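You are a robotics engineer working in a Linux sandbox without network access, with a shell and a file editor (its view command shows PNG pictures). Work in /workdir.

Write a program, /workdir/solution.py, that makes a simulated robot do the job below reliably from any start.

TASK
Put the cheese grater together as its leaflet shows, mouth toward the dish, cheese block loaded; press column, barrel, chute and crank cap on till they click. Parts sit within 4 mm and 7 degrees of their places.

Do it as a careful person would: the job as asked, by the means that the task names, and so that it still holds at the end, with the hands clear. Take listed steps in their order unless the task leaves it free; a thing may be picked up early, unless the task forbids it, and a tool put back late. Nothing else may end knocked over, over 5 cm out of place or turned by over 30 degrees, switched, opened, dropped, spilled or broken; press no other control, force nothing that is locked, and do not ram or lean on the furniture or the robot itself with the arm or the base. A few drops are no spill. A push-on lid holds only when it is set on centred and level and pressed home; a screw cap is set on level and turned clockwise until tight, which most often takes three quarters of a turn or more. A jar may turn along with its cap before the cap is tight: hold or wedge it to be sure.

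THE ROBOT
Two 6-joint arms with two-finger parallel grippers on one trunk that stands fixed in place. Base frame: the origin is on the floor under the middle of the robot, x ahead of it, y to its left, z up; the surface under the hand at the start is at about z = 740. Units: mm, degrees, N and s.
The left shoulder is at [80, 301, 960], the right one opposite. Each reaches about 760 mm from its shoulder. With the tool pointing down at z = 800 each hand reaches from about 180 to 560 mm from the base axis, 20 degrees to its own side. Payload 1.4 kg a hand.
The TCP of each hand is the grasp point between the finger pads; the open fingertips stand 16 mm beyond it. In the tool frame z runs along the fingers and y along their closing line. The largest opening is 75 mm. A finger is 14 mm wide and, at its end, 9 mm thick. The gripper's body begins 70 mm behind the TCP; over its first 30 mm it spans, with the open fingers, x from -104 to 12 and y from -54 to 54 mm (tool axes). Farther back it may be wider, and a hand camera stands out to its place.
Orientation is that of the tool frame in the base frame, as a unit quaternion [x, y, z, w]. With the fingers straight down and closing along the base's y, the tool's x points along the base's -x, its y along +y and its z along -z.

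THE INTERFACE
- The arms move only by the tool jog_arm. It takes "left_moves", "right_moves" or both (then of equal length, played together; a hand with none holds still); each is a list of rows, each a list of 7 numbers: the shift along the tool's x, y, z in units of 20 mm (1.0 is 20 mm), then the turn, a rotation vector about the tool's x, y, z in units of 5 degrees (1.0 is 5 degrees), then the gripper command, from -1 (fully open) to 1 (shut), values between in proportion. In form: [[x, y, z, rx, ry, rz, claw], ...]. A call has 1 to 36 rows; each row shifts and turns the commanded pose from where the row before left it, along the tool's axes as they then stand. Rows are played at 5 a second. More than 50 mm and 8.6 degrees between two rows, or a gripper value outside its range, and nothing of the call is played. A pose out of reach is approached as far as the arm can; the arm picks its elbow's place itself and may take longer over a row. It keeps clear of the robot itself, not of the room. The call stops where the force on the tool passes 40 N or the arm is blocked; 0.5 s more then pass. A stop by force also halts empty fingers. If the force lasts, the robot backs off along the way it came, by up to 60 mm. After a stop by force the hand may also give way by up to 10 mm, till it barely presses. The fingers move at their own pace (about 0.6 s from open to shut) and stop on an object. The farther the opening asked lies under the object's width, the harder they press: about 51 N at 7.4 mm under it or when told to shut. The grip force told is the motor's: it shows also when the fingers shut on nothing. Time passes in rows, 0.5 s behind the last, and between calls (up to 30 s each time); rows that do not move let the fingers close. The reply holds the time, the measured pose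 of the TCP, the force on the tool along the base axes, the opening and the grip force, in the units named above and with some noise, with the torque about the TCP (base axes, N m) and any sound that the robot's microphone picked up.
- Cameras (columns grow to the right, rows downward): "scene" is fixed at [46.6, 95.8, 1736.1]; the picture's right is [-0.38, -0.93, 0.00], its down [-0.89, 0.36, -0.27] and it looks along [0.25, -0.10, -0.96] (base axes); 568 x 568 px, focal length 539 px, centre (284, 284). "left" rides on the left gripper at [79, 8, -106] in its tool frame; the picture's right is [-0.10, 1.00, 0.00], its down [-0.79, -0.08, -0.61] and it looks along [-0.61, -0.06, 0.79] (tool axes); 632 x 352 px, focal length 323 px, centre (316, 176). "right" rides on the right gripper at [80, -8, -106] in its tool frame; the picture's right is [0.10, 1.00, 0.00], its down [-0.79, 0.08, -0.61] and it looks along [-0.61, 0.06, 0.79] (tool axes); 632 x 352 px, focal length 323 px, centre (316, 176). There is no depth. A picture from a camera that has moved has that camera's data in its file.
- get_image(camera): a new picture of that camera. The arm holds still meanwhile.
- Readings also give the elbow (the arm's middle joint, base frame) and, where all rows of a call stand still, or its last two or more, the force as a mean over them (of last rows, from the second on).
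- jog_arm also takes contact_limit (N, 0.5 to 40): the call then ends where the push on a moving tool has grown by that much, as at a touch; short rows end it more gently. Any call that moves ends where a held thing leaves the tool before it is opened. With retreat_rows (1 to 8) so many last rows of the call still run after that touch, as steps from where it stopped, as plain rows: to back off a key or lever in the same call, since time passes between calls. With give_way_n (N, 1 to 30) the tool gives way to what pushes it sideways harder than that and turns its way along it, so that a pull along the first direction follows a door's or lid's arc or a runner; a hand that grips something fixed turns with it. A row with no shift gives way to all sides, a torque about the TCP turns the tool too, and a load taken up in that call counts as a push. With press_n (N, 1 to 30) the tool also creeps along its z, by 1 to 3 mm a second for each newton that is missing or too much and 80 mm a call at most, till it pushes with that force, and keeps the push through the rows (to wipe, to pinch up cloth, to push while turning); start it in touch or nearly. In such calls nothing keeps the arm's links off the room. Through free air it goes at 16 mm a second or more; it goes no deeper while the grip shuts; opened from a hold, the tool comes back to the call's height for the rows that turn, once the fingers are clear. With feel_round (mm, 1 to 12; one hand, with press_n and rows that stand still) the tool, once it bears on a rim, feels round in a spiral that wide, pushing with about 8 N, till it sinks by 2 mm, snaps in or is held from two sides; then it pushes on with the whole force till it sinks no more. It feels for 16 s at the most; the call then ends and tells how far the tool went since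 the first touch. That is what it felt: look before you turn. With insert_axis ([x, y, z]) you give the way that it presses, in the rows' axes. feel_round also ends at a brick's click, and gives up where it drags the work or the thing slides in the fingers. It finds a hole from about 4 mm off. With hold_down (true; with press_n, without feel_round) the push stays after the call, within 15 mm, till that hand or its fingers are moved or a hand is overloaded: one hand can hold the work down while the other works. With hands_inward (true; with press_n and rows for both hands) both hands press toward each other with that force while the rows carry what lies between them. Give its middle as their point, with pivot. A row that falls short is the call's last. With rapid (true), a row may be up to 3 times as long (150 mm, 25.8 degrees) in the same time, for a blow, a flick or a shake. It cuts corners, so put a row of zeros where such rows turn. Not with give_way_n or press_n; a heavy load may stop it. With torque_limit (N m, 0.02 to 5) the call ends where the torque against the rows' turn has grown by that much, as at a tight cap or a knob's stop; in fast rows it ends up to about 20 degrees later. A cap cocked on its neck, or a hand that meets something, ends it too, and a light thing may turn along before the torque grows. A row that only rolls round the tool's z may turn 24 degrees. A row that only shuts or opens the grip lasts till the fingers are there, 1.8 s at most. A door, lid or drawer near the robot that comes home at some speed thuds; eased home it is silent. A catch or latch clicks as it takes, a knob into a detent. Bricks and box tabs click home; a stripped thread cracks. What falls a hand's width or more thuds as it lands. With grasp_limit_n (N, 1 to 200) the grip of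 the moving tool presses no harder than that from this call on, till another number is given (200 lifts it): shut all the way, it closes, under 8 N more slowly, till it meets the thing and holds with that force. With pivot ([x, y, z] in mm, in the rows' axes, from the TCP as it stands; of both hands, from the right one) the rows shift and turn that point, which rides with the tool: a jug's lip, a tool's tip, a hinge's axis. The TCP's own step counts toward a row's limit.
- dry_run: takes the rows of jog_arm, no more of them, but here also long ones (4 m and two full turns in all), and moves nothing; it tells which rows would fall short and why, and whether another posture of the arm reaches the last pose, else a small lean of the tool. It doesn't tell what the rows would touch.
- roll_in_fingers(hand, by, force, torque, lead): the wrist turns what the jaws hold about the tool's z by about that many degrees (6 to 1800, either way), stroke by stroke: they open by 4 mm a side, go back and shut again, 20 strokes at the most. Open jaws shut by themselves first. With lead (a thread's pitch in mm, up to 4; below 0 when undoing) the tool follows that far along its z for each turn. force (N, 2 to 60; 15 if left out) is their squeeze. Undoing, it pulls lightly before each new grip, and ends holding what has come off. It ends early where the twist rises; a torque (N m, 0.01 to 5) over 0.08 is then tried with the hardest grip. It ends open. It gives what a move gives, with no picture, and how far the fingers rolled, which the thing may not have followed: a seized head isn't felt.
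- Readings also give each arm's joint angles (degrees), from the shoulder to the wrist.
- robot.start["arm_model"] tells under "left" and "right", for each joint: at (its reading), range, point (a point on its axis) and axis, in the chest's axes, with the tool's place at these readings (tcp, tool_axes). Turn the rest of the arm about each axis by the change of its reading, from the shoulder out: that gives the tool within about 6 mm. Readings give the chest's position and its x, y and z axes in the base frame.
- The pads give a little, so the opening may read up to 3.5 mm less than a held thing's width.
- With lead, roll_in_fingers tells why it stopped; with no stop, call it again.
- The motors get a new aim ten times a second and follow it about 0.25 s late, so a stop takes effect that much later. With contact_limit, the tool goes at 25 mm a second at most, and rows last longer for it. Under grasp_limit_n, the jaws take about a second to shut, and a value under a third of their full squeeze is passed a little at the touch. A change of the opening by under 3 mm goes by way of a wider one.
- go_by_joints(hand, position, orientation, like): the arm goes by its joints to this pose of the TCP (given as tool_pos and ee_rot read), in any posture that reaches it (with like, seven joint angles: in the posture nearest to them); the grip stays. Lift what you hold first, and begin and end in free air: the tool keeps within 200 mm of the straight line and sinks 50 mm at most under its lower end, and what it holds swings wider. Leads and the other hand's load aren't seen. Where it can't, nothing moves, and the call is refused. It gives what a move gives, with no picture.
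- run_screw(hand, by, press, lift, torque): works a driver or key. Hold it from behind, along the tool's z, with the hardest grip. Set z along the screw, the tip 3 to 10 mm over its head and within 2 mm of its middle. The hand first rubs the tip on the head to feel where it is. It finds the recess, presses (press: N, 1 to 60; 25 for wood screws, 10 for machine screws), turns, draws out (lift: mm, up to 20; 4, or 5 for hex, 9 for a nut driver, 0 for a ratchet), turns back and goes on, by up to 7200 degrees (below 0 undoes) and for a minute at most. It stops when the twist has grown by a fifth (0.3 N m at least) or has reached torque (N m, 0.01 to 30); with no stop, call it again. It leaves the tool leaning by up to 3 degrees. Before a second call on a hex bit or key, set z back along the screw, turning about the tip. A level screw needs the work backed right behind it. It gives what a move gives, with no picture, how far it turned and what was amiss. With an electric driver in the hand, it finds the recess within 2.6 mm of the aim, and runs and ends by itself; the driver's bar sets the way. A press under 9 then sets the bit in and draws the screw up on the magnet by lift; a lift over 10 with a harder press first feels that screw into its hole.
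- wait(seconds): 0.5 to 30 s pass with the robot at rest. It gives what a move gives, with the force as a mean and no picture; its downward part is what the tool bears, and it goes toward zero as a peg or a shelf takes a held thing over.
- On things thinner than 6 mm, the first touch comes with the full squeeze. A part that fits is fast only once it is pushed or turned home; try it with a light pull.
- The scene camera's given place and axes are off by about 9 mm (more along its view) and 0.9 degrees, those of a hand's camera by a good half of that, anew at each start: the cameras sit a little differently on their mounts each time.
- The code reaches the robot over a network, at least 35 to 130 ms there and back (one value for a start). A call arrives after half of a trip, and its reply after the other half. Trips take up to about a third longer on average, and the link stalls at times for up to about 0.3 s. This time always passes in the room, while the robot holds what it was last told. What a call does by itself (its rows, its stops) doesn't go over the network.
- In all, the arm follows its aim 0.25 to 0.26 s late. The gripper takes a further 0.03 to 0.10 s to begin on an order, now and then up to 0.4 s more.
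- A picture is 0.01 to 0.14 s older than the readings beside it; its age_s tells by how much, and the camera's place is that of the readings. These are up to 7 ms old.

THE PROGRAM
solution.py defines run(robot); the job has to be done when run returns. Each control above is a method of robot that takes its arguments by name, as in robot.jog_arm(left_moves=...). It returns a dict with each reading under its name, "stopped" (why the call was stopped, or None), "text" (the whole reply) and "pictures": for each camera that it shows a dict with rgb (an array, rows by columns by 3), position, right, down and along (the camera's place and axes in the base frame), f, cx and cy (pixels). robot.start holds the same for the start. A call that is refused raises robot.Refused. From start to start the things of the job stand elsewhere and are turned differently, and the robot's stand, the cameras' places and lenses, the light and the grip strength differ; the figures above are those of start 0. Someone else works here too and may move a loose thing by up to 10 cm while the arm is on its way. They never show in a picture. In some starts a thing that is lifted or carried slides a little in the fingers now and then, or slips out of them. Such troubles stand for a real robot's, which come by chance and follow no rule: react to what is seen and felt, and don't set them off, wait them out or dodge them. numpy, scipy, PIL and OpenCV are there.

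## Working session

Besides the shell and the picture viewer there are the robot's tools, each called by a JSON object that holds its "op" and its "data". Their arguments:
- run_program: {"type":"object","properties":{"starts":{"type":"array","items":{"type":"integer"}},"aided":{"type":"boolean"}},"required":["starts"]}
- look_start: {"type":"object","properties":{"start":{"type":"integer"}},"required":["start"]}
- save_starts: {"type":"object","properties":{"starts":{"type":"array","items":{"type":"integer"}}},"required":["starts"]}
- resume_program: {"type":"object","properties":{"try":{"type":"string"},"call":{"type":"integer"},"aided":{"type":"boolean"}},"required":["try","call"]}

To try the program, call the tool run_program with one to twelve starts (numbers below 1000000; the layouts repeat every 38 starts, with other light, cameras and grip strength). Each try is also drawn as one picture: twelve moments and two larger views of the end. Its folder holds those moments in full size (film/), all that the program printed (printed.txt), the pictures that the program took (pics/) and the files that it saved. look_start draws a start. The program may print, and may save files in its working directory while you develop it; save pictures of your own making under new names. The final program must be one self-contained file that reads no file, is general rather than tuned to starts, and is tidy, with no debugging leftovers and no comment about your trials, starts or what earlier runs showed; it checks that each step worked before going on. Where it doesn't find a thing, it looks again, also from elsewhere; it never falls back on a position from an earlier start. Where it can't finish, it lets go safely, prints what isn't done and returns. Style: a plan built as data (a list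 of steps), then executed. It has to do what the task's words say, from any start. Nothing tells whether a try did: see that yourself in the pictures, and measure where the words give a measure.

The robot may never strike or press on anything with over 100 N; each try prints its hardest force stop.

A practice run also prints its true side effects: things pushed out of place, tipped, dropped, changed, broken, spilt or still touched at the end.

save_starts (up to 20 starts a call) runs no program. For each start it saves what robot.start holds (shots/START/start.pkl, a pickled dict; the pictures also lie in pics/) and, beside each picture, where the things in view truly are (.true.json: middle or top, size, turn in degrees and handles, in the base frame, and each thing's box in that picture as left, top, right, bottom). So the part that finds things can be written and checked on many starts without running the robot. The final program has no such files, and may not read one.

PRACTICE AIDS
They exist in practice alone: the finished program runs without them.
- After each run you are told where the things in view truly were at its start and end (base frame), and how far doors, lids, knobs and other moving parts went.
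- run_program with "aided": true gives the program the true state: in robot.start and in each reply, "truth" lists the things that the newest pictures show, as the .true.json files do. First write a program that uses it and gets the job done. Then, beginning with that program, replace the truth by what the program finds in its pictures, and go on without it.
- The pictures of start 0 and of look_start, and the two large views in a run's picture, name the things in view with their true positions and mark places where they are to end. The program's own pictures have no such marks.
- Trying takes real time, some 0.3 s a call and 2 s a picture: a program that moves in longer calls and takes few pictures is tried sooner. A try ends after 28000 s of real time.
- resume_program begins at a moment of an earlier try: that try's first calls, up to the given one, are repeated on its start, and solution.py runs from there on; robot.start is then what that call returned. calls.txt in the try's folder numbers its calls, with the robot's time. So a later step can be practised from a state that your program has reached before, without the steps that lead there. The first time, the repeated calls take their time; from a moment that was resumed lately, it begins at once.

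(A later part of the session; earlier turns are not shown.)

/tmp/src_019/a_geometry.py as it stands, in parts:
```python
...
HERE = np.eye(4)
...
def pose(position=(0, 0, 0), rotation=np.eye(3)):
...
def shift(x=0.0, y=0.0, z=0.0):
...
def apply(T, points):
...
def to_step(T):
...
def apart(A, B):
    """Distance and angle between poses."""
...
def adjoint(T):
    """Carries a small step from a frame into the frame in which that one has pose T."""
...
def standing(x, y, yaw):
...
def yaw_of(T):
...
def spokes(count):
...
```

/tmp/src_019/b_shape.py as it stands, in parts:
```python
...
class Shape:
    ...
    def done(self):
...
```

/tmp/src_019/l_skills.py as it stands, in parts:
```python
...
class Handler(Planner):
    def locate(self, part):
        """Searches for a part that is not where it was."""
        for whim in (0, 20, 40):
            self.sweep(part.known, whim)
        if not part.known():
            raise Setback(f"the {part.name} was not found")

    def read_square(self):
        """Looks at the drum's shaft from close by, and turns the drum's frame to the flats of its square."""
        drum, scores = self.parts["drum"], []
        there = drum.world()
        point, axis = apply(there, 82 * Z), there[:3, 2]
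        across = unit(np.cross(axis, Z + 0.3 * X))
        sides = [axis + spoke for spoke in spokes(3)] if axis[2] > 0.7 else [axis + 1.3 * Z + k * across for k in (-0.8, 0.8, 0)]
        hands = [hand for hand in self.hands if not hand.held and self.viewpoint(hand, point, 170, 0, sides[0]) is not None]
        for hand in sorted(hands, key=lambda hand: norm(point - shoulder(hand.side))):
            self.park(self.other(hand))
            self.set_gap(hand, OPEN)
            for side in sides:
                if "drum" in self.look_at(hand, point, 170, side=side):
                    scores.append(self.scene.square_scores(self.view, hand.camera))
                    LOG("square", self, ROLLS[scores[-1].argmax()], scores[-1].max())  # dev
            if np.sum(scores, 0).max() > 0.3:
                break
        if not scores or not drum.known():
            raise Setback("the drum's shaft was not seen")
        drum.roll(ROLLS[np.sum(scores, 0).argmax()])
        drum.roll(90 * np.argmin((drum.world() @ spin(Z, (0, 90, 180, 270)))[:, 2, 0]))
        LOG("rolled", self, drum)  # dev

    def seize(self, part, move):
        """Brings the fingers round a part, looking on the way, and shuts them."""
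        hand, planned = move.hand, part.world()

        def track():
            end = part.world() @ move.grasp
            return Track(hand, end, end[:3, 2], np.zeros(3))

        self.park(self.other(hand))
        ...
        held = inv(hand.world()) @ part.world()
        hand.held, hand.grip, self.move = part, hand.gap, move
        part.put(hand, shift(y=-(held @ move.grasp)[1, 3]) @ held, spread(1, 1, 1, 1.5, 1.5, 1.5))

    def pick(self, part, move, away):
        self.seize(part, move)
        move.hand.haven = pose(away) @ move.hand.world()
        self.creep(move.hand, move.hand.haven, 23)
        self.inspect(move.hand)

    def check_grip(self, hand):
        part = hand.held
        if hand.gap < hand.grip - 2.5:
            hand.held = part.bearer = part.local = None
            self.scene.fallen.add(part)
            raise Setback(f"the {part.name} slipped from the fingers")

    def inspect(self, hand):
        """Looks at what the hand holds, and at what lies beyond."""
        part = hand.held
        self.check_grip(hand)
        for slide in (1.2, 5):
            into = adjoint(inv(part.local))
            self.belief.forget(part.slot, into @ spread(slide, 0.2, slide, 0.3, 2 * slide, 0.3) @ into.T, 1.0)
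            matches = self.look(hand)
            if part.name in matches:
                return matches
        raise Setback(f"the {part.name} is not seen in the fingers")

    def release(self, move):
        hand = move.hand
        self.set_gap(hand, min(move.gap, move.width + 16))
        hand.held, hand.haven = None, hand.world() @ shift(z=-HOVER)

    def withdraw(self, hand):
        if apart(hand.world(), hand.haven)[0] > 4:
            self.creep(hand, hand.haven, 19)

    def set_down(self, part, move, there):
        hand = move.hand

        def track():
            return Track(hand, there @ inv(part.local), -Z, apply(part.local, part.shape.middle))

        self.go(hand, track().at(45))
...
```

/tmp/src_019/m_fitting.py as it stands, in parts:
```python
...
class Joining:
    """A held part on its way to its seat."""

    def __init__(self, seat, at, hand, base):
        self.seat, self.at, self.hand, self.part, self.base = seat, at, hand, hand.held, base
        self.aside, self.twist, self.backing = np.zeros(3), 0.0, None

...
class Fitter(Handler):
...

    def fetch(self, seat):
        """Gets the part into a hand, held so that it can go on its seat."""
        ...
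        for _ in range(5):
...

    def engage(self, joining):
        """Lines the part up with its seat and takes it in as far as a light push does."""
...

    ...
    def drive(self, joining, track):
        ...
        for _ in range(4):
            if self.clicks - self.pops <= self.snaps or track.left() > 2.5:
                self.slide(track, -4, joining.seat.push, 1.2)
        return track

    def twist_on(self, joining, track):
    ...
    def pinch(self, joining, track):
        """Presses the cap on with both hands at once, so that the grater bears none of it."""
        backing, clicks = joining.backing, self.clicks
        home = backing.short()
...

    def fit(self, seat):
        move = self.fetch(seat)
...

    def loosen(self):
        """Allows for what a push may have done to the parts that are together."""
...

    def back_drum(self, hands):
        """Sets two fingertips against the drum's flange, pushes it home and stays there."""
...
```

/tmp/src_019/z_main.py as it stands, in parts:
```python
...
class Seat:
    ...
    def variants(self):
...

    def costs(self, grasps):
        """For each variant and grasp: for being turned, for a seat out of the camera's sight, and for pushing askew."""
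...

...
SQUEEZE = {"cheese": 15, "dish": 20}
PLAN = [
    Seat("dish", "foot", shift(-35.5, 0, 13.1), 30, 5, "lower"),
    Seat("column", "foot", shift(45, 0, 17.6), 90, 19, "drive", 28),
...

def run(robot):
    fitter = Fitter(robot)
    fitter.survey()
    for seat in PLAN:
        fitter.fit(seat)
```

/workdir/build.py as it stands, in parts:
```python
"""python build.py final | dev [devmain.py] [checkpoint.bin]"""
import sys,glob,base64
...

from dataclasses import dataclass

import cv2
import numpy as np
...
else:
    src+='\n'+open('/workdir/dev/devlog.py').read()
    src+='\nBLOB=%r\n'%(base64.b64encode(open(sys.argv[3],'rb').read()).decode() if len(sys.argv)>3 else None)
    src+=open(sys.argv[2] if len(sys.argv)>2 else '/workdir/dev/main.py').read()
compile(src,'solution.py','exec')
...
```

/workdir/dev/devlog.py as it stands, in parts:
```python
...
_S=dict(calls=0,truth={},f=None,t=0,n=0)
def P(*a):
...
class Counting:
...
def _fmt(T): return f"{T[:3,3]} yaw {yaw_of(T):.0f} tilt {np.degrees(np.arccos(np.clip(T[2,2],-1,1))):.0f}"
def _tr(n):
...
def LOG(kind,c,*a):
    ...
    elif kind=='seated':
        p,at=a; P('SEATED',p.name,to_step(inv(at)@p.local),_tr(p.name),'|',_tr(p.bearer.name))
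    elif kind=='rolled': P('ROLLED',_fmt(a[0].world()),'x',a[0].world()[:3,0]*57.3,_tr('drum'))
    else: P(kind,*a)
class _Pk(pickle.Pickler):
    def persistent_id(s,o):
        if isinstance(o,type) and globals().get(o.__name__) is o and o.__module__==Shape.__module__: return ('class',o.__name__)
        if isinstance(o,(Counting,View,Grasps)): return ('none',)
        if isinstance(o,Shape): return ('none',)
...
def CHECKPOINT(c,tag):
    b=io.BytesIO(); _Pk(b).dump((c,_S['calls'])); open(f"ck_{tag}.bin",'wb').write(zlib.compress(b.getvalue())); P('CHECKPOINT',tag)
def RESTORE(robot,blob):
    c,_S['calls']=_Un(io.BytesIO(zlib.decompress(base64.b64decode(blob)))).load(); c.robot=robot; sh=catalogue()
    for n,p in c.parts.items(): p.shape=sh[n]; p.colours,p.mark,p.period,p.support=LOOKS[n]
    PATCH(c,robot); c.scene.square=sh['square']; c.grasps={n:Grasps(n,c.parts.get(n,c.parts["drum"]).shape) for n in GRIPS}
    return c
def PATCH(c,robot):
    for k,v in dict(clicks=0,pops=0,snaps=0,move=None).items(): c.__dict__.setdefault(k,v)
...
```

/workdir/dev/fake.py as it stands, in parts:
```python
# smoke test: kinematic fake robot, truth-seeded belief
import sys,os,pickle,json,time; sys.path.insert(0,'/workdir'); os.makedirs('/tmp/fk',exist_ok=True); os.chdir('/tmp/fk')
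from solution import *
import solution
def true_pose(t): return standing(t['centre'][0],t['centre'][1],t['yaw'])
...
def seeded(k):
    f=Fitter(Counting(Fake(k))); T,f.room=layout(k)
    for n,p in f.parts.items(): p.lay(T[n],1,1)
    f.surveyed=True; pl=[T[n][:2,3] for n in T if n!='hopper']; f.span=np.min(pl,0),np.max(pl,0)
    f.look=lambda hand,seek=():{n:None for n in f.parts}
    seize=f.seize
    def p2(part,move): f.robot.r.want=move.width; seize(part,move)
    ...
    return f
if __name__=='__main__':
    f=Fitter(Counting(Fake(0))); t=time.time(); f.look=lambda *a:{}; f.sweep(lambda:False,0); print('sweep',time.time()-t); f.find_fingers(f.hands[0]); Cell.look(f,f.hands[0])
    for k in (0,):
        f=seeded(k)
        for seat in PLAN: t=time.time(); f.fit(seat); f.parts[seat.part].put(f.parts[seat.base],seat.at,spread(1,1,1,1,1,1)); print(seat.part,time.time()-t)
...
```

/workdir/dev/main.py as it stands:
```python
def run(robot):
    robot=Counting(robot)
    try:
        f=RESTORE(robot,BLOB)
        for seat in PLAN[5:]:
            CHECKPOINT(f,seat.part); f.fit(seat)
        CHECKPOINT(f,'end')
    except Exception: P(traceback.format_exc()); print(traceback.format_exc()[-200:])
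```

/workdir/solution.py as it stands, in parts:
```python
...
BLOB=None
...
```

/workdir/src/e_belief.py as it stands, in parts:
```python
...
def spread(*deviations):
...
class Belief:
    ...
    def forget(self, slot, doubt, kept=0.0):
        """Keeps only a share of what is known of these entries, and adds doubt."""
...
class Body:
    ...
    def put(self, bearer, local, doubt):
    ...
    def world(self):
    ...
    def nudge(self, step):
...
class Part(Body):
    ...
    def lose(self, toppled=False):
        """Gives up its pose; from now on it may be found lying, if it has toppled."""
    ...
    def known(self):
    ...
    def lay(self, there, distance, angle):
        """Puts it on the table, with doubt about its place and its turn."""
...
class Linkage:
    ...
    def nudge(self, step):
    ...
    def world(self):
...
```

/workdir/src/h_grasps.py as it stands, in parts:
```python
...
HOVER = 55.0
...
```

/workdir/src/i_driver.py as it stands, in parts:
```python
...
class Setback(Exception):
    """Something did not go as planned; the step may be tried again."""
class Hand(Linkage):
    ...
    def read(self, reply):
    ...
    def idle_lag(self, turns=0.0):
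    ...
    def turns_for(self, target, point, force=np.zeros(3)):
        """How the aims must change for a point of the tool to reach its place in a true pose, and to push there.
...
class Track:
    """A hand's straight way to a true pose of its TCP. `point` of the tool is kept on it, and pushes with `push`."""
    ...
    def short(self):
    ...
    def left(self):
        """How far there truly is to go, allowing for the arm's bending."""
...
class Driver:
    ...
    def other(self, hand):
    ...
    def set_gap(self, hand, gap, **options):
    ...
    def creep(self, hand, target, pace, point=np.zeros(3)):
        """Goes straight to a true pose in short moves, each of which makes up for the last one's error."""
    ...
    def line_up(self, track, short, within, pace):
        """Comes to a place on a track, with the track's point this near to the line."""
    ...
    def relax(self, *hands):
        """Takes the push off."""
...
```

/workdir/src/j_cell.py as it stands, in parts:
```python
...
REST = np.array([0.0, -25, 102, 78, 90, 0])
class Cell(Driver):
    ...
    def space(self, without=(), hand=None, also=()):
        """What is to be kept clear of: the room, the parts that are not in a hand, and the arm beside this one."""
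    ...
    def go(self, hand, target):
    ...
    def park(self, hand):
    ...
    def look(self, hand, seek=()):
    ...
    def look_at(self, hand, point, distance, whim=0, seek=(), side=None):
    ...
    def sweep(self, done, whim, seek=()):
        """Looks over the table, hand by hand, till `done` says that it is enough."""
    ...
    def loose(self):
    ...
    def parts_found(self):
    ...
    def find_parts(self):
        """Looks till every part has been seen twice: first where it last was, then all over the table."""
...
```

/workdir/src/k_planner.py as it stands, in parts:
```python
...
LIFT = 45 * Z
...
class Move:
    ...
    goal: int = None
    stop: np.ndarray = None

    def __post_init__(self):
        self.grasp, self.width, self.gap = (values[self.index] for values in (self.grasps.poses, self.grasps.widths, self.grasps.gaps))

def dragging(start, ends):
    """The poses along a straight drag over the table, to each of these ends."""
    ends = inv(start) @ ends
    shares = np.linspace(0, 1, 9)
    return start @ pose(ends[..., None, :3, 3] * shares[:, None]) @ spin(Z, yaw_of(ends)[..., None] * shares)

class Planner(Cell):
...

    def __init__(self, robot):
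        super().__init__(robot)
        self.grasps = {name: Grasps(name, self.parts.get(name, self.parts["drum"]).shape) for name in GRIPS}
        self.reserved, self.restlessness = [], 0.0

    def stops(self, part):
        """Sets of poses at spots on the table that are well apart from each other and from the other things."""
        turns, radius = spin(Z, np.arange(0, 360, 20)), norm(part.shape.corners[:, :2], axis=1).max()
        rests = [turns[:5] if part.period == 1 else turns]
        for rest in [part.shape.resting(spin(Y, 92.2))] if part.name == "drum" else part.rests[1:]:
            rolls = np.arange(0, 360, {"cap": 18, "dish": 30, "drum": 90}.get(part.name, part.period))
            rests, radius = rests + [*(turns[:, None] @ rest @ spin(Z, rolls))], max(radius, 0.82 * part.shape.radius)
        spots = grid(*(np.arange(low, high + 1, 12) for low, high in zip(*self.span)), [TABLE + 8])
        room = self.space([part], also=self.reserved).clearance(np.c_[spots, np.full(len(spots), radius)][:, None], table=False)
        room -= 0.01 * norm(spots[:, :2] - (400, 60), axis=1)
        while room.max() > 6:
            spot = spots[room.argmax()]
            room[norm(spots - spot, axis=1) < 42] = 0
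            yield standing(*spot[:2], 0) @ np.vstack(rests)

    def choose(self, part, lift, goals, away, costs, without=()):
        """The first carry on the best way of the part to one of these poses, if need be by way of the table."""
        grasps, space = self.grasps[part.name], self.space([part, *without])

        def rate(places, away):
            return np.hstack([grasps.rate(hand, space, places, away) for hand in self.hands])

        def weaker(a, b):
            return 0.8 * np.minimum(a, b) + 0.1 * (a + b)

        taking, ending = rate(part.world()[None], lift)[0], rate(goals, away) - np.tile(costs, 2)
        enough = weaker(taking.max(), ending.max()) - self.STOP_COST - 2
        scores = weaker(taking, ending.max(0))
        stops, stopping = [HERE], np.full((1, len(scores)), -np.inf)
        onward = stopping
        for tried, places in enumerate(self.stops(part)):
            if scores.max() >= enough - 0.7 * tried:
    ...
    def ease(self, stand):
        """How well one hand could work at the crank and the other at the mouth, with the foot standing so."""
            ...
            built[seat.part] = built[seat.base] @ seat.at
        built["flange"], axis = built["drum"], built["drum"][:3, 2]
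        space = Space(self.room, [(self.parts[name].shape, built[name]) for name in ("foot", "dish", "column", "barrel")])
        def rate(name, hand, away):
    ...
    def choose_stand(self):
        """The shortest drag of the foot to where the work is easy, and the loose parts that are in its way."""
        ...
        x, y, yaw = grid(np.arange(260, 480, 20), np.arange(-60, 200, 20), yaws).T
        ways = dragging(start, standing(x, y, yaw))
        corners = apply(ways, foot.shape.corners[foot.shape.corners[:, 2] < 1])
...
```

```bash
cd /workdir && python - <<'E'
def sub(p,a,b,n=1):
    s=open(p).read(); assert a in s,(p,a); open(p,'w').write(s.replace(a,b) if n==0 else s.replace(a,b,n))
sub('build.py','from dataclasses import dataclass\n','from dataclasses import dataclass\nfrom itertools import compress, islice\n')
s=open('src/l_skills.py').read()
a=s.index('    def locate(self, part):'); b=s.index('    def read_square(self):')
s=s[:a]+s[b:]
s=s.replace('''        hand.held, hand.grip, self.move = part, hand.gap, move
''','''        hand.held, hand.grip, hand.move = part, hand.gap, move
''')
a=s.index('    def pick(self, part, move, away):')
s=s[:a]+'''    def pick(self, part, move, away):
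        self.seize(part, move)
        move.hand.haven = pose(away) @ move.hand.world()
        self.creep(move.hand, move.hand.haven, 23)
        self.inspect(move.hand)

    def sees_held(self, hand):
        """Looks at what the hand holds, and at what lies beyond."""
        part = hand.held
        if hand.gap < hand.grip - 2.5:
            hand.held = None
            part.lose(toppled=True)
            raise Setback(f"the {part.name} slipped from the fingers")
        for slide in (1.2, 5):
            into = adjoint(inv(part.local))
            self.belief.forget(part.slot, into @ spread(slide, 0.2, slide, 0.3, 2 * slide, 0.3) @ into.T, 1.0)
            if part.name in self.look(hand):
                return True
        return False

    def inspect(self, hand):
        if not self.sees_held(hand):
            raise Setback(f"the {hand.held.name} is not seen in the fingers")

    def release(self, hand):
        self.set_gap(hand, min(hand.move.gap, hand.move.width + 16))
        hand.held, hand.haven = None, hand.world() @ shift(z=-HOVER)

    def withdraw(self, hand):
        if apart(hand.world(), hand.haven)[0] > 4:
            self.creep(hand, hand.haven, 19)

    def set_down(self, hand, there):
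        part = hand.held

        def track():
            return Track(hand, there @ inv(part.local), -Z, apply(part.local, part.shape.middle))

        self.go(hand, track().at(45))
        seen = self.sees_held(hand)
        down = track()
        self.line_up(down, 3 if seen else 15, 1.5, 14)
        self.slide(down, -4, 2, 2)
        self.relax(hand)
        self.release(hand)
        part.lay(there, 3, 3)
        self.withdraw(hand)
        if part.name not in self.look(hand, [part.name] * (part.name != "drum")):
            part.sightings = 0

    def put_away(self, hand):
        """Sets what the hand holds down on a free spot."""
        part, move = hand.held, hand.move
        self.sees_held(hand)
        self.park(self.other(hand))
        for places in self.stops(part):
            scores = move.grasps.rate(hand, self.space([part]), places, LIFT)[:, move.index]
            if scores.max() > 0:
                return self.set_down(hand, places[scores.argmax()])
        self.set_down(hand, move.origin)

    def set_aside(self, part):
        """Moves a loose part to a free spot."""
        goals = np.vstack([np.zeros((0, 4, 4)), *islice(self.stops(part), 4)])
        move = self.choose(part, LIFT, goals, LIFT, np.zeros(len(self.grasps[part.name].poses))) if len(goals) else None
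        if move is None:
            raise Setback(f"the {part.name} is in the way and cannot be moved")
        self.pick(part, move, LIFT)
        self.set_down(move.hand, goals[move.goal] if move.stop is None else move.stop)

    def foot_stands_well(self):
        foot = self.parts["foot"]
        return self.parts["column"].bearer is foot or self.ease(foot.world()) > 24

    def move_foot(self):
        """Clears the way, and drags the foot by its peg."""
        foot = self.parts["foot"]
        move, way, blockers = self.choose_stand()
        LOG("stand", self, way[0], way[-1], blockers)  # dev
        self.reserved = [(foot.shape, there) for there in way]
        for part in blockers:
            self.set_aside(part)
        self.reserved, hand = [], move.hand
        self.seize(foot, move)
        start, count = foot.world(), int(np.add(*apart(way[0], way[-1])) / 8) + 1
        for there in dragging(start, standing(*way[-1, :2, 3], yaw_of(way[-1])), [*np.arange(1, count) / count, 1, 1]):
            self.nudge({hand: hand.turns_for(shift(z=1) @ there @ inv(foot.local), 0 * Z) + hand.lag - hand.idle_lag()})
        self.let_go_of_foot(hand)
        self.withdraw(hand)
        self.look(hand, ["foot"])

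    def let_go_of_foot(self, hand):
        foot = hand.held
        self.relax(hand)
        foot.lay(standing(*foot.world()[:2, 3], yaw_of(foot.world())), 4, 4)
        foot.sightings = 0
        self.release(hand)

    def recover(self):
        """Gets both hands empty and into free air."""
        self.reserved = []
        self.relax(*self.hands)
        for hand in self.hands:
            if hand.held is self.parts["foot"]:
                self.let_go_of_foot(hand)
            self.withdraw(hand)
        for hand in self.hands:
            if hand.held:
                self.put_away(hand)

    def hands_clear(self):
        return all(not hand.held and np.abs(hand.q - REST).max() <= 5 for hand in self.hands)

    def stand_clear(self):
        for hand in self.hands:
            self.park(hand)
'''
s=s.replace('''        hand.held, hand.grip, hand.move = part, hand.gap, move
''','''        hand.held, hand.grip, hand.move = part, hand.gap, move
        move.origin = planned
''')
open('src/l_skills.py','w').write(s)
sub('src/k_planner.py','''def dragging(start, ends):
    """The poses along a straight drag over the table, to each of these ends."""
    ends = inv(start) @ ends
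    shares = np.linspace(0, 1, 9)
''','''def dragging(start, ends, shares):
    """The poses at these shares of a straight drag over the table, to each of these ends."""
    ends, shares = inv(start) @ ends, np.array(shares)
''')
sub('src/k_planner.py','ways = dragging(start, standing(x, y, yaw))','ways = dragging(start, standing(x, y, yaw), np.linspace(0, 1, 9))')
sub('src/k_planner.py','''    stop: np.ndarray = None
''','''    stop: np.ndarray = None
    origin: np.ndarray = None
''')
s=open('src/m_fitting.py').read()
a=s.index('    def fetch(self, seat):'); b=s.index('    def engage(self, joining):')
s=s[:a]+'''    def __init__(self, robot):
        super().__init__(robot)
        self.seated, self.snapped = set(), []

    def fetch(self, seat):
        """Gets the part into a hand, held so that it can go on its seat."""
        part, base = self.parts[seat.part], self.parts[seat.base]
        for _ in range(6):
            if not self.parts_found():
                self.find_parts()
            if seat.part == "drum":
                self.read_square()
            goals = base.world() @ seat.variants() @ shift(z=-seat.way * seat.left)
            away = -seat.way * goals[0, :3, 2] * (seat.depth - seat.left + 25)
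            lift = away if part.bearer else LIFT
            wish = part, lift, goals, away, seat.costs(self.grasps[part.name].poses)
            move = self.choose(*wish)
            if move is None:
                self.make_room(wish, [part.world(), goals[0]])
                continue
            self.pick(part, move, lift)
            if move.stop is None:
                return move
            self.set_down(move.hand, move.stop)
        raise Setback(f"the {part.name} could not be taken the right way")

    def make_room(self, wish, places):
        """Sets aside the nearest of the loose parts that keep a carry from being possible."""
        others = [part for part in self.loose() if part is not wish[0]]
        others.sort(key=lambda part: min(apart(part.world(), there)[0] for there in places))
        for count in range(1, len(others[:3]) + 1):
            if self.choose(*wish, without=others[:count]):
                return self.set_aside(others[count - 1])
        raise Setback(f"no grasp takes the {wish[0].name} to its place")

'''+s[b:]
s=s.replace('''            if self.clicks - self.pops <= self.snaps or track.left() > 2.5:
                self.slide(track, -4, joining.seat.push, 1.2)
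        return track
''','''            if self.clicks - self.pops < len({*self.snapped, joining.part}) or track.left() > 2.5:
                self.slide(track, -4, joining.seat.push, 1.2)
        return track
''')
s=s.replace('backing, clicks = joining.backing, self.clicks','backing = joining.backing')
s=s.replace('self.aside, self.twist, self.backing = np.zeros(3), 0.0, None','self.aside, self.twist, self.backing, self.clicks = np.zeros(3), 0.0, None, 0')
a=s.index('    def fit(self, seat):'); b=s.index('    def loosen(self):')
s=s[:a]+'''    def fitted(self, seat):
        part = self.parts[seat.part]
        if part not in self.seated or not isinstance(part.bearer, Part):
            return False
        upright = [snapped for snapped in self.snapped if snapped.name != "cap"]
        if upright[-1:] == [part] and self.clicks - self.pops < len(self.snapped):
            return False
        return part in self.snapped if seat.push else part.misses < 4

    def fit(self, seat):
        """Puts a part on its seat; one that is there already is looked at again, and pressed again if it is to click."""
        part, base = self.parts[seat.part], self.parts[seat.base]
        if part.bearer is base and not seat.push:
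            self.confirm(seat)
            if self.fitted(seat):
                return
        again = part.bearer is base and seat.push and seat.offset(part.local)[0] < 6
        if again:
            move = self.choose(part, 0 * Z, part.world()[None], 0 * Z, seat.costs(self.grasps[part.name].poses)[0])
            if move is None:
                raise Setback(f"no grasp presses the {part.name} home")
            at = min(seat.variants(), key=lambda at: apart(at, part.local)[1])
            self.seize(part, move)
        else:
            move = self.fetch(seat)
            at = seat.variants()[move.goal]
        hand = move.hand
        joining = Joining(seat, at, hand, base)
        if not again:
            self.go(hand, joining.track().at(seat.depth + 25))
            self.inspect(hand)
        if seat.base == "drum":
            joining.backing = self.back_drum([self.other(hand)])
        joining.clicks = self.clicks
        track = getattr(self, seat.finish)(joining, joining.track() if again else self.engage(joining))
        LOG("press", self, joining, "finished")  # dev
        self.relax(hand)
        LOG("press", self, joining, "relaxed")  # dev
        self.leave(joining, track.short() * (seat.part != "cheese"))
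        if seat.push and (self.clicks > joining.clicks or again) and track.short() < 3.5:
            self.snapped += [part] * (part not in self.snapped)
            self.pops = min(self.pops, self.clicks - len(self.snapped)) if again else self.pops
        self.confirm(seat)
        LOG("seated", self, part, joining.at)  # dev
        if seat.part == "drum" and part in self.seated:
            self.read_square()

    def leave(self, joining, short):
        """Lets go of a part on its seat and takes the hands away; the drum is first pushed the rest of the way."""
        seat = joining.seat
        joining.part.put(joining.base, joining.at @ shift(z=-seat.way * short), spread(1, 1, 2, 1.5, 1.5, 3))
        self.release(joining.hand)
        self.withdraw(joining.hand)
        if seat.part == "drum":
            self.look(joining.hand)
            self.back_drum(self.hands)
        for hand in self.hands:
            self.withdraw(hand)
        self.loosen()

    def confirm(self, seat):
        """Looks, if need be from several sides, how the part sits; if it is not seen there, looks whether it fell."""
        part = self.parts[seat.part]
        hand = min(self.hands, key=lambda hand: apart(hand.world(), part.world())[0])
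        seen = part.name in self.look(hand)
        for side in spokes(3):
            if seen and seat.holds(part.local):
                break
            self.belief.forget(part.slot, spread(1.5, 1.5, 2, 2, 2, 2), 1.0)
            self.park(self.other(hand))
            there = part.world()
            seen |= part.name in self.look_at(hand, apply(there, part.shape.middle), 210, side=0.6 * side + Z - seat.way * there[:3, 2])
        if not seen and part not in self.snapped:
            felt = part.bearer, part.local
            part.lose(toppled=True)
            self.sweep(part.known, 10)
            if not part.known():
                part.put(*felt, spread(1, 1, 2, 1.5, 1.5, 3))
        part.misses = 0
        self.seated.discard(part)
        if part.bearer and (seat.holds(part.local) or part in self.snapped):
            self.seated.add(part)

'''+s[b:]
open('src/m_fitting.py','w').write(s)
s=open('src/z_main.py').read()
s=s.replace('''    def costs(self, grasps):''','''    def offset(self, local):
        """How far a part's tip is from its place on the base, and how much the part leans."""
        off = inv(self.at) @ local
        return norm(apply(off, np.array(self.tip)) - self.tip), np.degrees(np.arccos(min(off[2, 2], 1)))

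    def holds(self, local):
        return np.all(np.less(self.offset(local), (3.8, 6)))

    def costs(self, grasps):''').replace('PLAN = [\n    Seat','SEATS = [\n    Seat')
a=s.index('def run(robot):')
s=s[:a]+'''@dataclass(eq=False)
class Step:
    """One step of the plan: what it is for, what does it, and what tells that it is done."""
    aim: str
    do: callable
    done: callable
    details: tuple = ()


PLAN = [
    Step("find the parts", Fitter.find_parts, Fitter.parts_found),
    Step("stand the foot where both hands can work", Fitter.move_foot, Fitter.foot_stands_well),
    *[Step(f"put the {seat.part} in its place", Fitter.fit, Fitter.fitted, (seat,)) for seat in SEATS],
    Step("take the hands away", Fitter.stand_clear, Fitter.hands_clear),
]
TRIES = 6


def attempt(action, *details):
    """Tells whether an action ran to its end, and prints why if it did not."""
    try:
        action(*details)
        return True
    except (Setback, np.linalg.LinAlgError) as setback:
        print(f"setback: {setback}")
        LOG("SETBACK", None, traceback.format_exc(limit=-6))  # dev
        return False


def run(robot):
    execute(Fitter(robot))


def execute(fitter):
    """Always does the first step that is not done, so that what comes undone is done again."""
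    tries = dict.fromkeys(PLAN, 0)
    while step := next((step for step in PLAN if not step.done(fitter, *step.details)), None):
        if tries[step] >= TRIES:
            break
        fitter.restlessness = min(4 * tries[step], 10)
        CHECKPOINT(fitter, step.aim)  # dev
        finished = attempt(step.do, fitter, *step.details)
        tries[step] += 0.25 if finished and step.done(fitter, *step.details) else 1
        if not finished:
            any(attempt(fitter.recover) for _ in range(4))
    if step:
        attempt(fitter.stand_clear)
        print("not done:", "; ".join(later.aim for later in PLAN[PLAN.index(step):-1] or [step]))
    else:
        print("the grater is put together")
'''
open('src/z_main.py','w').write(s)
s=open('dev/devlog.py').read()
s=s.replace('''    elif kind=='rolled':''','''    elif kind=='stand': P('STAND',_fmt(a[0]),'->',_fmt(a[1]),[p.name for p in a[2]],_tr('foot'))
    elif kind=='SETBACK': P('SETBACK',' < '.join(re.findall(r', in (\\w+)',a[0])[::-1]),'::',a[0].strip().splitlines()[-1][-150:])
    elif kind=='rolled':''')
s=s.replace('''open(f"ck_{tag}.bin",'wb').write(zlib.compress(b.getvalue())); P('CHECKPOINT',tag)''','''open(f"ck_{_S['calls']:04d}.bin",'wb').write(zlib.compress(b.getvalue())); P('STEP',tag)''')
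s=s.replace("if isinstance(o,(Counting,View,Grasps)): return ('none',)","if isinstance(o,(Counting,View,Grasps,Move)): return ('none',)")
s=s[:s.index('def PATCH')]+'''def PATCH(c,robot): pass
'''
s=s.replace("for n,p in c.parts.items(): p.shape=sh[n];","for n,p in c.parts.items(): p.shape=sh[n]; p.rests[0]=HERE;")
open('dev/devlog.py','w').write(s)
open('dev/main.py','w').write('''def run(robot):
    robot=Counting(robot)
    try:
        f=RESTORE(robot,BLOB) if BLOB else Fitter(robot)
        execute(f); CHECKPOINT(f,'end')
    except Exception: P('CRASH',traceback.format_exc()); print(traceback.format_exc()[-300:])
''')
s=open('dev/fake.py').read()
s=s.replace("f.surveyed=True; pl=","pl=").replace("p.lay(T[n],1,1)","p.lay(T[n],1,1); p.sightings=5")
s=s.replace("    f.look=lambda hand,seek=():{n:None for n in f.parts}\n",'''    def look(hand,seek=()):
        for p in f.parts.values(): p.sightings+=1
        return {n:None for n in f.parts}
    f.look=look; slide=f.slide; leave=f.leave
    def l2(j,short):
        leave(j,0); f.clicks+=j.seat.push>0
    f.leave=l2
    def d2(j,t): return t
    f.drive=f.pinch=d2
''')
s=s[:s.index("if __name__")]+'''if __name__=='__main__':
    for k in map(int,sys.argv[1:]):
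        f=seeded(k); t=time.time(); solution._S['calls']=0; solution.P('=====',k); execute(f); print(k,'calls',solution._S['calls'],'secs',round(time.time()-t),flush=True)
'''
open('dev/fake.py','w').write(s)
E
python build.py dev && export OMP_NUM_THREADS=1 OPENBLAS_NUM_THREADS=1 && timeout 500 python dev/fake.py 0 5 30; grep 'STAND\|SETB\|STEP\|CHOOSE\|=====' /tmp/fk/log.txt | cut -c1-170
```

```text
2185 lines
[0 0s] ===== 0Traceback (most recent call last):
  File "/workdir/dev/fake.py", line 47, in <module>
    f=seeded(k); t=time.time(); solution._S['calls']=0; solution.P('=====',k); execute(f); print(k,'calls',solution._S['calls'],'secs',round(time.time()-t),flush=True)
                                                                               ~~~~~~~^^^
  File "/workdir/solution.py", line 2088, in execute
    CHECKPOINT(fitter, step.aim)  # dev
    ~~~~~~~~~~^^^^^^^^^^^^^^^^^^
  File "/workdir/solution.py", line 2171, in CHECKPOINT
    b=io.BytesIO(); _Pk(b).dump((c,_S['calls'])); open(f"ck_{_S['calls']:04d}.bin",'wb').write(zlib.compress(b.getvalue())); P('STEP',tag)
                    ~~~~~~~~~~~^^^^^^^^^^^^^^^^^
AttributeError: Can't get local object 'seeded.<locals>.<lambda>'
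```

```bash
cd /workdir && sed -i "s/^import solution$/import solution\nsolution.CHECKPOINT=lambda c,t:solution.P('STEP',t)/" dev/fake.py && export OMP_NUM_THREADS=1 OPENBLAS_NUM_THREADS=1 && timeout 500 python dev/fake.py 0 5 30; grep 'STAND\|SETB\|STEP\|CHOOSE\|=====' /tmp/fk/log.txt | cut -c1-170
```

```text
setback: no better place was found for the foot
setback: no better place was found for the foot
setback: no better place was found for the foot
setback: no better place was found for the foot
setback: no better place was found for the foot
setback: no better place was found for the foot
not done: stand the foot where both hands can work; put the dish in its place; put the column in its place; put the barrel in its place; put the drum in its place; put the crank in its place; put the cap in its place; put the chute in its place; put the cheese in its place; put the pusher in its place
0 calls 2 secs 140
setback: no better place was found for the foot
setback: no better place was found for the foot
setback: no better place was found for the foot
setback: no better place was found for the foot
setback: no better place was found for the foot
setback: no better place was found for the foot
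not done: stand the foot where both hands can work; put the dish in its place; put the column in its place; put the barrel in its place; put the drum in its place; put the crank in its place; put the cap in its place; put the chute in its place; put the cheese in its place; put the pusher in its place
5 calls 2 secs 124
setback: no better place was found for the foot
setback: no better place was found for the foot
setback: no better place was found for the foot
setback: no better place was found for the foot
setback: no better place was found for the foot
setback: no better place was found for the foot
not done: stand the foot where both hands can work; put the dish in its place; put the column in its place; put the barrel in its place; put the drum in its place; put the crank in its place; put the cap in its place; put the chute in its place; put the cheese in its place; put the pusher in its place
30 calls 2 secs 123
[0 0s] ===== 0
[0 0s] STEP stand the foot where both hands can work
[0 0s] SETBACK choose_stand < move_foot < attempt :: solution.Setback: no better place was found for the foot
[0 0s] STEP stand the foot where both hands can work
[0 0s] SETBACK choose_stand < move_foot < attempt :: solution.Setback: no better place was found for the foot
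[0 0s] STEP stand the foot where both hands can work
[0 0s] SETBACK choose_stand < move_foot < attempt :: solution.Setback: no better place was found for the foot
[0 0s] STEP stand the foot where both hands can work
[0 0s] SETBACK choose_stand < move_foot < attempt :: solution.Setback: no better place was found for the foot
[0 0s] STEP stand the foot where both hands can work
[0 0s] SETBACK choose_stand < move_foot < attempt :: solution.Setback: no better place was found for the foot
[0 0s] STEP stand the foot where both hands can work
[0 0s] SETBACK choose_stand < move_foot < attempt :: solution.Setback: no better place was found for the foot
[0 0s] ===== 5
[0 0s] STEP stand the foot where both hands can work
[0 0s] SETBACK choose_stand < move_foot < attempt :: solution.Setback: no better place was found for the foot
[0 0s] STEP stand the foot where both hands can work
[0 0s] SETBACK choose_stand < move_foot < attempt :: solution.Setback: no better place was found for the foot
[0 0s] STEP stand the foot where both hands can work
[0 0s] SETBACK choose_stand < move_foot < attempt :: solution.Setback: no better place was found for the foot
[0 0s] STEP stand the foot where both hands can work
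[0 0s] SETBACK choose_stand < move_foot < attempt :: solution.Setback: no better place was found for the foot
[0 0s] STEP stand the foot where both hands can work
[0 0s] SETBACK choose_stand < move_foot < attempt :: solution.Setback: no better place was found for the foot
[0 0s] STEP stand the foot where both hands can work
[0 0s] SETBACK choose_stand < move_foot < attempt :: solution.Setback: no better place was found for the foot
[0 0s] ===== 30
[0 0s] STEP stand the foot where both hands can work
[0 0s] SETBACK choose_stand < move_foot < attempt :: solution.Setback: no better place was found for the foot
[0 0s] STEP stand the foot where both hands can work
[0 0s] SETBACK choose_stand < move_foot < attempt :: solution.Setback: no better place was found for the foot
[0 0s] STEP stand the foot where both hands can work
[0 0s] SETBACK choose_stand < move_foot < attempt :: solution.Setback: no better place was found for the foot
[0 0s] STEP stand the foot where both hands can work
[0 0s] SETBACK choose_stand < move_foot < attempt :: solution.Setback: no better place was found for the foot
[0 0s] STEP stand the foot where both hands can work
[0 0s] SETBACK choose_stand < move_foot < attempt :: solution.Setback: no better place was found for the foot
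[0 0s] STEP stand the foot where both hands can work
[0 0s] SETBACK choose_stand < move_foot < attempt :: solution.Setback: no better place was found for the foot
```

```bash
cd /workdir && python - <<'E'
def sub(p,a,b,n=1):
    s=open(p).read(); assert a in s,(p,a); open(p,'w').write(s.replace(a,b) if n==0 else s.replace(a,b,n))
sub('src/k_planner.py','''built["flange"], axis = built["drum"], built["drum"][:3, 2]''','''built["flange"], built["drum"], axis = built["drum"], built["drum"] @ shift(z=-9), built["drum"][:3, 2]''')
E
python build.py dev && export OMP_NUM_THREADS=1 OPENBLAS_NUM_THREADS=1 && timeout 500 python dev/fake.py 0 5 30; grep 'STAND\|SETB\|STEP\|CHOOSE\|=====' /tmp/fk/log.txt | cut -c1-170 | head -90
```

```text
2185 lines
not done: put the column in its place; put the barrel in its place; put the drum in its place; put the crank in its place; put the cap in its place; put the chute in its place; put the cheese in its place; put the pusher in its place
0 calls 137 secs 2
not done: put the column in its place; put the barrel in its place; put the drum in its place; put the crank in its place; put the cap in its place; put the chute in its place; put the cheese in its place; put the pusher in its place
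5 calls 145 secs 2
not done: put the column in its place; put the barrel in its place; put the drum in its place; put the crank in its place; put the cap in its place; put the chute in its place; put the cheese in its place; put the pusher in its place
30 calls 179 secs 3
[0 0s] ===== 0
[0 0s] STEP put the dish in its place
[0 0s] CHOOSE dish [391. 176. 740.] yaw 102 tilt 0  take 37 end 37 direct 37 stops 1 score 37
[28 0s] STEP put the column in its place
[28 0s] CHOOSE column [254. 239. 740.] yaw 165 tilt 0  take 37 end 37 direct 37 stops 1 score 37
[66 0s] STEP put the column in its place
[66 0s] CHOOSE column [272.   56.  757.6] yaw 0 tilt 0  take 37 end 37 direct 37 stops 1 score 37
[80 0s] STEP put the column in its place
[80 0s] CHOOSE column [272.   56.  757.6] yaw 0 tilt 0  take 37 end 37 direct 37 stops 1 score 37
[94 0s] STEP put the column in its place
[94 0s] CHOOSE column [272.   56.  757.6] yaw 0 tilt 0  take 37 end 37 direct 37 stops 1 score 37
[108 0s] STEP put the column in its place
[108 0s] CHOOSE column [272.   56.  757.6] yaw 0 tilt 0  take 37 end 37 direct 37 stops 1 score 37
[122 0s] STEP put the column in its place
[122 0s] CHOOSE column [272.   56.  757.6] yaw 0 tilt 0  take 37 end 37 direct 37 stops 1 score 37
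[0 0s] ===== 5
[0 0s] STEP stand the foot where both hands can work
[0 0s] STAND [309. 169. 740.] yaw 94 tilt 0 -> [300. 140. 740.] yaw 102 tilt 0 [] 
[21 0s] STEP find the parts
[22 0s] STEP put the dish in its place
[22 0s] CHOOSE dish [424. 134. 740.] yaw 91 tilt 0  take 37 end 37 direct 37 stops 1 score 37
[50 0s] STEP put the column in its place
[50 0s] CHOOSE column [246.   0. 740.] yaw -82 tilt 0  take 31 end 37 direct 31 stops 1 score 31
[81 0s] STEP put the column in its place
[81 0s] CHOOSE column [290.7 183.9 757.6] yaw -78 tilt 0  take 37 end 37 direct 37 stops 1 score 37
[94 0s] STEP put the column in its place
[94 0s] CHOOSE column [290.7 183.9 757.6] yaw -78 tilt 0  take 37 end 37 direct 37 stops 1 score 37
[106 0s] STEP put the column in its place
[106 0s] CHOOSE column [290.7 183.9 757.6] yaw -78 tilt 0  take 37 end 37 direct 37 stops 1 score 37
[118 0s] STEP put the column in its place
[118 0s] CHOOSE column [290.7 183.9 757.6] yaw -78 tilt 0  take 37 end 37 direct 37 stops 1 score 37
[131 0s] STEP put the column in its place
[131 0s] CHOOSE column [290.7 183.9 757.6] yaw -78 tilt 0  take 37 end 37 direct 37 stops 1 score 37
[0 0s] ===== 30
[0 0s] STEP stand the foot where both hands can work
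[0 0s] STAND [288.  81. 740.] yaw 6 tilt 0 -> [300.  60. 740.] yaw 66 tilt 0 [] 
[27 0s] STEP find the parts
[28 0s] STEP put the dish in its place
[28 0s] CHOOSE dish [357. -55. 740.] yaw -119 tilt 0  take 37 end 37 direct 37 stops 1 score 37
[53 0s] STEP put the column in its place
[53 0s] CHOOSE column [271. 209. 740.] yaw -143 tilt 0  take -inf end 37 direct -inf stops 1 score -inf
[53 0s] CHOOSE column [271. 209. 740.] yaw -143 tilt 0  take 37 end 37 direct 37 stops 1 score 37
[53 0s] CHOOSE barrel [357. 214. 740.] yaw -142 tilt 0  take 37 end 37 direct 37 stops 1 score 37
[77 0s] CHOOSE column [271. 209. 740.] yaw -143 tilt 0  take 37 end 37 direct 37 stops 1 score 37
[111 0s] STEP put the column in its place
[111 0s] CHOOSE column [318.1 101.2 757.6] yaw 156 tilt 0  take 37 end 37 direct 37 stops 1 score 37
[124 0s] STEP put the column in its place
[124 0s] CHOOSE column [318.1 101.2 757.6] yaw 156 tilt 0  take 37 end 37 direct 37 stops 1 score 37
[137 0s] STEP put the column in its place
[137 0s] CHOOSE column [318.1 101.2 757.6] yaw 156 tilt 0  take 37 end 37 direct 37 stops 1 score 37
[151 0s] STEP put the column in its place
[151 0s] CHOOSE column [318.1 101.2 757.6] yaw 156 tilt 0  take 37 end 37 direct 37 stops 1 score 37
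[164 0s] STEP put the column in its place
[164 0s] CHOOSE column [318.1 101.2 757.6] yaw 156 tilt 0  take 37 end 37 direct 37 stops 1 score 37
```

```bash
cd /workdir && python - <<'E'
s=open('src/m_fitting.py').read()
a=s.index('    def fit(self, seat):'); b=s.index('    def leave(self')
s=s[:a]+'''    def fit(self, seat):
        """Puts a part on its seat; one that is there already is first pressed again, or looked at again."""
        part, base = self.parts[seat.part], self.parts[seat.base]
        if part.bearer is base and seat.finish == "drive" and (part in self.snapped or seat.offset(part.local)[0] < 6):
            return self.press_again(seat)
        if part.bearer is base:
            self.confirm(seat)
            if self.fitted(seat):
                return
        move = self.fetch(seat)
        joining = Joining(seat, seat.variants()[move.goal], move.hand, base, self.clicks)
        self.go(move.hand, joining.track().at(seat.depth + 25))
        self.inspect(move.hand)
        if seat.base == "drum":
            joining.backing = self.back_drum([self.other(move.hand)])
            joining.clicks = self.clicks
        self.complete(joining, self.engage(joining))

    def press_again(self, seat):
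        part = self.parts[seat.part]
        move = self.choose(part, 0 * Z, part.world()[None], 0 * Z, seat.costs(self.grasps[part.name].poses)[0])
        if move is None:
            raise Setback(f"no grasp presses the {part.name} home")
        at = min(seat.variants(), key=lambda at: apart(at, part.local)[1])
        self.seize(part, move)
        joining = Joining(seat, at, move.hand, self.parts[seat.base], self.clicks - (part in self.snapped))
        self.complete(joining, joining.track())
        self.pops = min(self.pops, self.clicks - len(self.snapped))

    def complete(self, joining, track):
        """Takes an engaged part home, leaves it there and looks how it sits."""
        seat, part = joining.seat, joining.part
        try:
            track = getattr(self, seat.finish)(joining, track)
        except Setback:
            if track.left() > 3.5 and part not in self.snapped:
                raise
        LOG("press", self, joining, "finished")  # dev
        self.relax(joining.hand)
        LOG("press", self, joining, "relaxed")  # dev
        if seat.push and self.clicks > joining.clicks and track.short() < 3.5 and part not in self.snapped:
            self.snapped.append(part)
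        self.leave(joining, track.short() * (seat.part != "cheese"))
        self.confirm(seat)
        LOG("seated", self, part, joining.at)  # dev
        if seat.part == "drum" and part in self.seated:
            self.read_square()

'''+s[b:]
s=s.replace('''    def __init__(self, seat, at, hand, base):
        self.seat, self.at, self.hand, self.part, self.base = seat, at, hand, hand.held, base
        self.aside, self.twist, self.backing, self.clicks = np.zeros(3), 0.0, None, 0''','''    def __init__(self, seat, at, hand, base, clicks):
        self.seat, self.at, self.hand, self.part, self.base, self.clicks = seat, at, hand, hand.held, base, clicks
        self.aside, self.twist, self.backing = np.zeros(3), 0.0, None''')
open('src/m_fitting.py','w').write(s)
s=open('dev/fake.py').read()
s=s.replace("leave(j,0); f.clicks+=j.seat.push>0","leave(j,0)").replace("def d2(j,t): return t","def d2(j,t): f.clicks+=1; return t")
open('dev/fake.py','w').write(s)
s=open('dev/devlog.py').read()
s=s.replace("p,at=a; P('SEATED',p.name,to_step(inv(at)@p.local),_tr(p.name),'|',_tr(p.bearer.name))","p,at=a; P('SEATED',p.name,p in c.seated,p in c.snapped,to_step(inv(at)@p.local) if p.bearer else 'OFF',_tr(p.name),'|',_tr(p.bearer.name) if p.bearer else '')")
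open('dev/devlog.py','w').write(s)
E
python build.py dev && export OMP_NUM_THREADS=1 OPENBLAS_NUM_THREADS=1 && sed -i "s#os.makedirs('/tmp/fk',exist_ok=True); os.chdir('/tmp/fk')#D='/tmp/fk'+os.environ.get('FK',''); os.makedirs(D,exist_ok=True); os.chdir(D)#" dev/fake.py && (FK=a timeout 560 python dev/fake.py $(seq 0 2 37) > /tmp/a.txt 2>&1 & FK=b timeout 560 python dev/fake.py $(seq 1 2 37) > /tmp/b.txt 2>&1; wait); cat /tmp/a.txt /tmp/b.txt | cut -c1-150; cat /tmp/fk[ab]/log.txt | grep 'STAND\|SETB' | cut -c1-170 | head -40
```

```text
2195 lines
the grater is put together
0 calls 425 secs 9
the grater is put together
2 calls 440 secs 11
the grater is put together
4 calls 405 secs 11
setback: no grasp takes the chute to its place
setback: no grasp takes the chute to its place
setback: no grasp takes the chute to its place
setback: no grasp takes the chute to its place
setback: no grasp takes the chute to its place
setback: no grasp takes the chute to its place
not done: put the chute in its place; put the cheese in its place; put the pusher in its place
6 calls 300 secs 8
setback: no grasp takes the chute to its place
setback: no grasp takes the chute to its place
setback: no grasp takes the chute to its place
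setback: no grasp takes the chute to its place
setback: no grasp takes the chute to its place
setback: no grasp takes the chute to its place
not done: put the chute in its place; put the cheese in its place; put the pusher in its place
8 calls 316 secs 12
the grater is put together
10 calls 429 secs 14
the grater is put together
12 calls 488 secs 13
the grater is put together
14 calls 397 secs 9
setback: no grasp takes the column to its place
setback: no grasp takes the column to its place
setback: no grasp takes the column to its place
setback: no grasp takes the column to its place
setback: no grasp takes the column to its place
setback: no grasp takes the column to its place
not done: put the column in its place; put the barrel in its place; put the drum in its place; put the crank in its place; put the cap in its place; p
16 calls 81 secs 3
the grater is put together
18 calls 386 secs 9
the grater is put together
20 calls 461 secs 14
setback: no grasp takes the cheese to its place
setback: no grasp takes the cheese to its place
setback: no grasp takes the cheese to its place
setback: no grasp takes the cheese to its place
setback: no grasp takes the cheese to its place
setback: no grasp takes the cheese to its place
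not done: put the cheese in its place; put the pusher in its place
22 calls 342 secs 8
the grater is put together
24 calls 517 secs 17
the grater is put together
26 calls 443 secs 13
the grater is put together
28 calls 430 secs 11
the grater is put together
30 calls 464 secs 12
the grater is put together
32 calls 420 secs 10
the grater is put together
34 calls 413 secs 11
the grater is put together
36 calls 466 secs 14
setback: no grasp takes the cheese to its place
setback: no grasp takes the cheese to its place
setback: no grasp takes the cheese to its place
setback: no grasp takes the cheese to its place
setback: no grasp takes the cheese to its place
setback: no grasp takes the cheese to its place
not done: put the cheese in its place; put the pusher in its place
1 calls 370 secs 12
the grater is put together
3 calls 440 secs 11
the grater is put together
5 calls 424 secs 16
setback: no grasp takes the pusher to its place
setback: no grasp takes the pusher to its place
setback: no grasp takes the pusher to its place
setback: no grasp takes the pusher to its place
setback: no grasp takes the pusher to its place
setback: no grasp takes the pusher to its place
not done: put the pusher in its place
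7 calls 382 secs 11
setback: the drum could not be taken the right way
setback: the drum could not be taken the right way
setback: the drum could not be taken the right way
the grater is put together
9 calls 978 secs 38
the grater is put together
11 calls 433 secs 12
the grater is put together
13 calls 434 secs 9
the grater is put together
15 calls 413 secs 9
the grater is put together
17 calls 509 secs 16
the grater is put together
19 calls 483 secs 11
the grater is put together
21 calls 435 secs 10
setback: no grasp takes the chute to its place
setback: no grasp takes the chute to its place
setback: no grasp takes the chute to its place
setback: no grasp takes the chute to its place
setback: no grasp takes the chute to its place
setback: no grasp takes the chute to its place
not done: put the chute in its place; put the cheese in its place; put the pusher in its place
23 calls 348 secs 17
the grater is put together
25 calls 399 secs 12
the grater is put together
27 calls 434 secs 10
the grater is put together
29 calls 432 secs 14
the grater is put together
31 calls 427 secs 10
the grater is put together
33 calls 419 secs 12
the grater is put together
35 calls 439 secs 13
the grater is put together
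37 calls 451 secs 18
[298 0s] SETBACK make_room < fetch < fit < attempt :: solution.Setback: no grasp takes the chute to its place
[298 0s] SETBACK make_room < fetch < fit < attempt :: solution.Setback: no grasp takes the chute to its place
[298 0s] SETBACK make_room < fetch < fit < attempt :: solution.Setback: no grasp takes the chute to its place
[298 0s] SETBACK make_room < fetch < fit < attempt :: solution.Setback: no grasp takes the chute to its place
[298 0s] SETBACK make_room < fetch < fit < attempt :: solution.Setback: no grasp takes the chute to its place
[298 0s] SETBACK make_room < fetch < fit < attempt :: solution.Setback: no grasp takes the chute to its place
[314 0s] SETBACK make_room < fetch < fit < attempt :: solution.Setback: no grasp takes the chute to its place
[314 0s] SETBACK make_room < fetch < fit < attempt :: solution.Setback: no grasp takes the chute to its place
[314 0s] SETBACK make_room < fetch < fit < attempt :: solution.Setback: no grasp takes the chute to its place
[314 0s] SETBACK make_room < fetch < fit < attempt :: solution.Setback: no grasp takes the chute to its place
[314 0s] SETBACK make_room < fetch < fit < attempt :: solution.Setback: no grasp takes the chute to its place
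[314 0s] SETBACK make_room < fetch < fit < attempt :: solution.Setback: no grasp takes the chute to its place
[0 0s] STAND [491. 142. 740.] yaw 180 tilt 0 -> [460. 180. 740.] yaw -114 tilt 0 ['barrel'] 
[80 0s] SETBACK make_room < fetch < fit < attempt :: solution.Setback: no grasp takes the column to its place
[80 0s] SETBACK make_room < fetch < fit < attempt :: solution.Setback: no grasp takes the column to its place
[80 0s] SETBACK make_room < fetch < fit < attempt :: solution.Setback: no grasp takes the column to its place
[80 0s] SETBACK make_room < fetch < fit < attempt :: solution.Setback: no grasp takes the column to its place
[80 0s] SETBACK make_room < fetch < fit < attempt :: solution.Setback: no grasp takes the column to its place
[80 0s] SETBACK make_room < fetch < fit < attempt :: solution.Setback: no grasp takes the column to its place
[0 0s] STAND [309. 225. 740.] yaw 98 tilt 0 -> [320. 140. 740.] yaw 98 tilt 0 [] 
[341 0s] SETBACK make_room < fetch < fit < attempt :: solution.Setback: no grasp takes the cheese to its place
[341 0s] SETBACK make_room < fetch < fit < attempt :: solution.Setback: no grasp takes the cheese to its place
[341 0s] SETBACK make_room < fetch < fit < attempt :: solution.Setback: no grasp takes the cheese to its place
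[341 0s] SETBACK make_room < fetch < fit < attempt :: solution.Setback: no grasp takes the cheese to its place
[341 0s] SETBACK make_room < fetch < fit < attempt :: solution.Setback: no grasp takes the cheese to its place
[341 0s] SETBACK make_room < fetch < fit < attempt :: solution.Setback: no grasp takes the cheese to its place
[0 0s] STAND [288.  81. 740.] yaw 6 tilt 0 -> [300.  60. 740.] yaw 66 tilt 0 [] 
[369 0s] SETBACK make_room < fetch < fit < attempt :: solution.Setback: no grasp takes the cheese to its place
[369 0s] SETBACK make_room < fetch < fit < attempt :: solution.Setback: no grasp takes the cheese to its place
[369 0s] SETBACK make_room < fetch < fit < attempt :: solution.Setback: no grasp takes the cheese to its place
[369 0s] SETBACK make_room < fetch < fit < attempt :: solution.Setback: no grasp takes the cheese to its place
[369 0s] SETBACK make_room < fetch < fit < attempt :: solution.Setback: no grasp takes the cheese to its place
[369 0s] SETBACK make_room < fetch < fit < attempt :: solution.Setback: no grasp takes the cheese to its place
[0 0s] STAND [309. 169. 740.] yaw 94 tilt 0 -> [300. 140. 740.] yaw 102 tilt 0 [] 
[381 0s] SETBACK make_room < fetch < fit < attempt :: solution.Setback: no grasp takes the pusher to its place
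[381 0s] SETBACK make_room < fetch < fit < attempt :: solution.Setback: no grasp takes the pusher to its place
[381 0s] SETBACK make_room < fetch < fit < attempt :: solution.Setback: no grasp takes the pusher to its place
[381 0s] SETBACK make_room < fetch < fit < attempt :: solution.Setback: no grasp takes the pusher to its place
[381 0s] SETBACK make_room < fetch < fit < attempt :: solution.Setback: no grasp takes the pusher to its place
[381 0s] SETBACK make_room < fetch < fit < attempt :: solution.Setback: no grasp takes the pusher to its place
```

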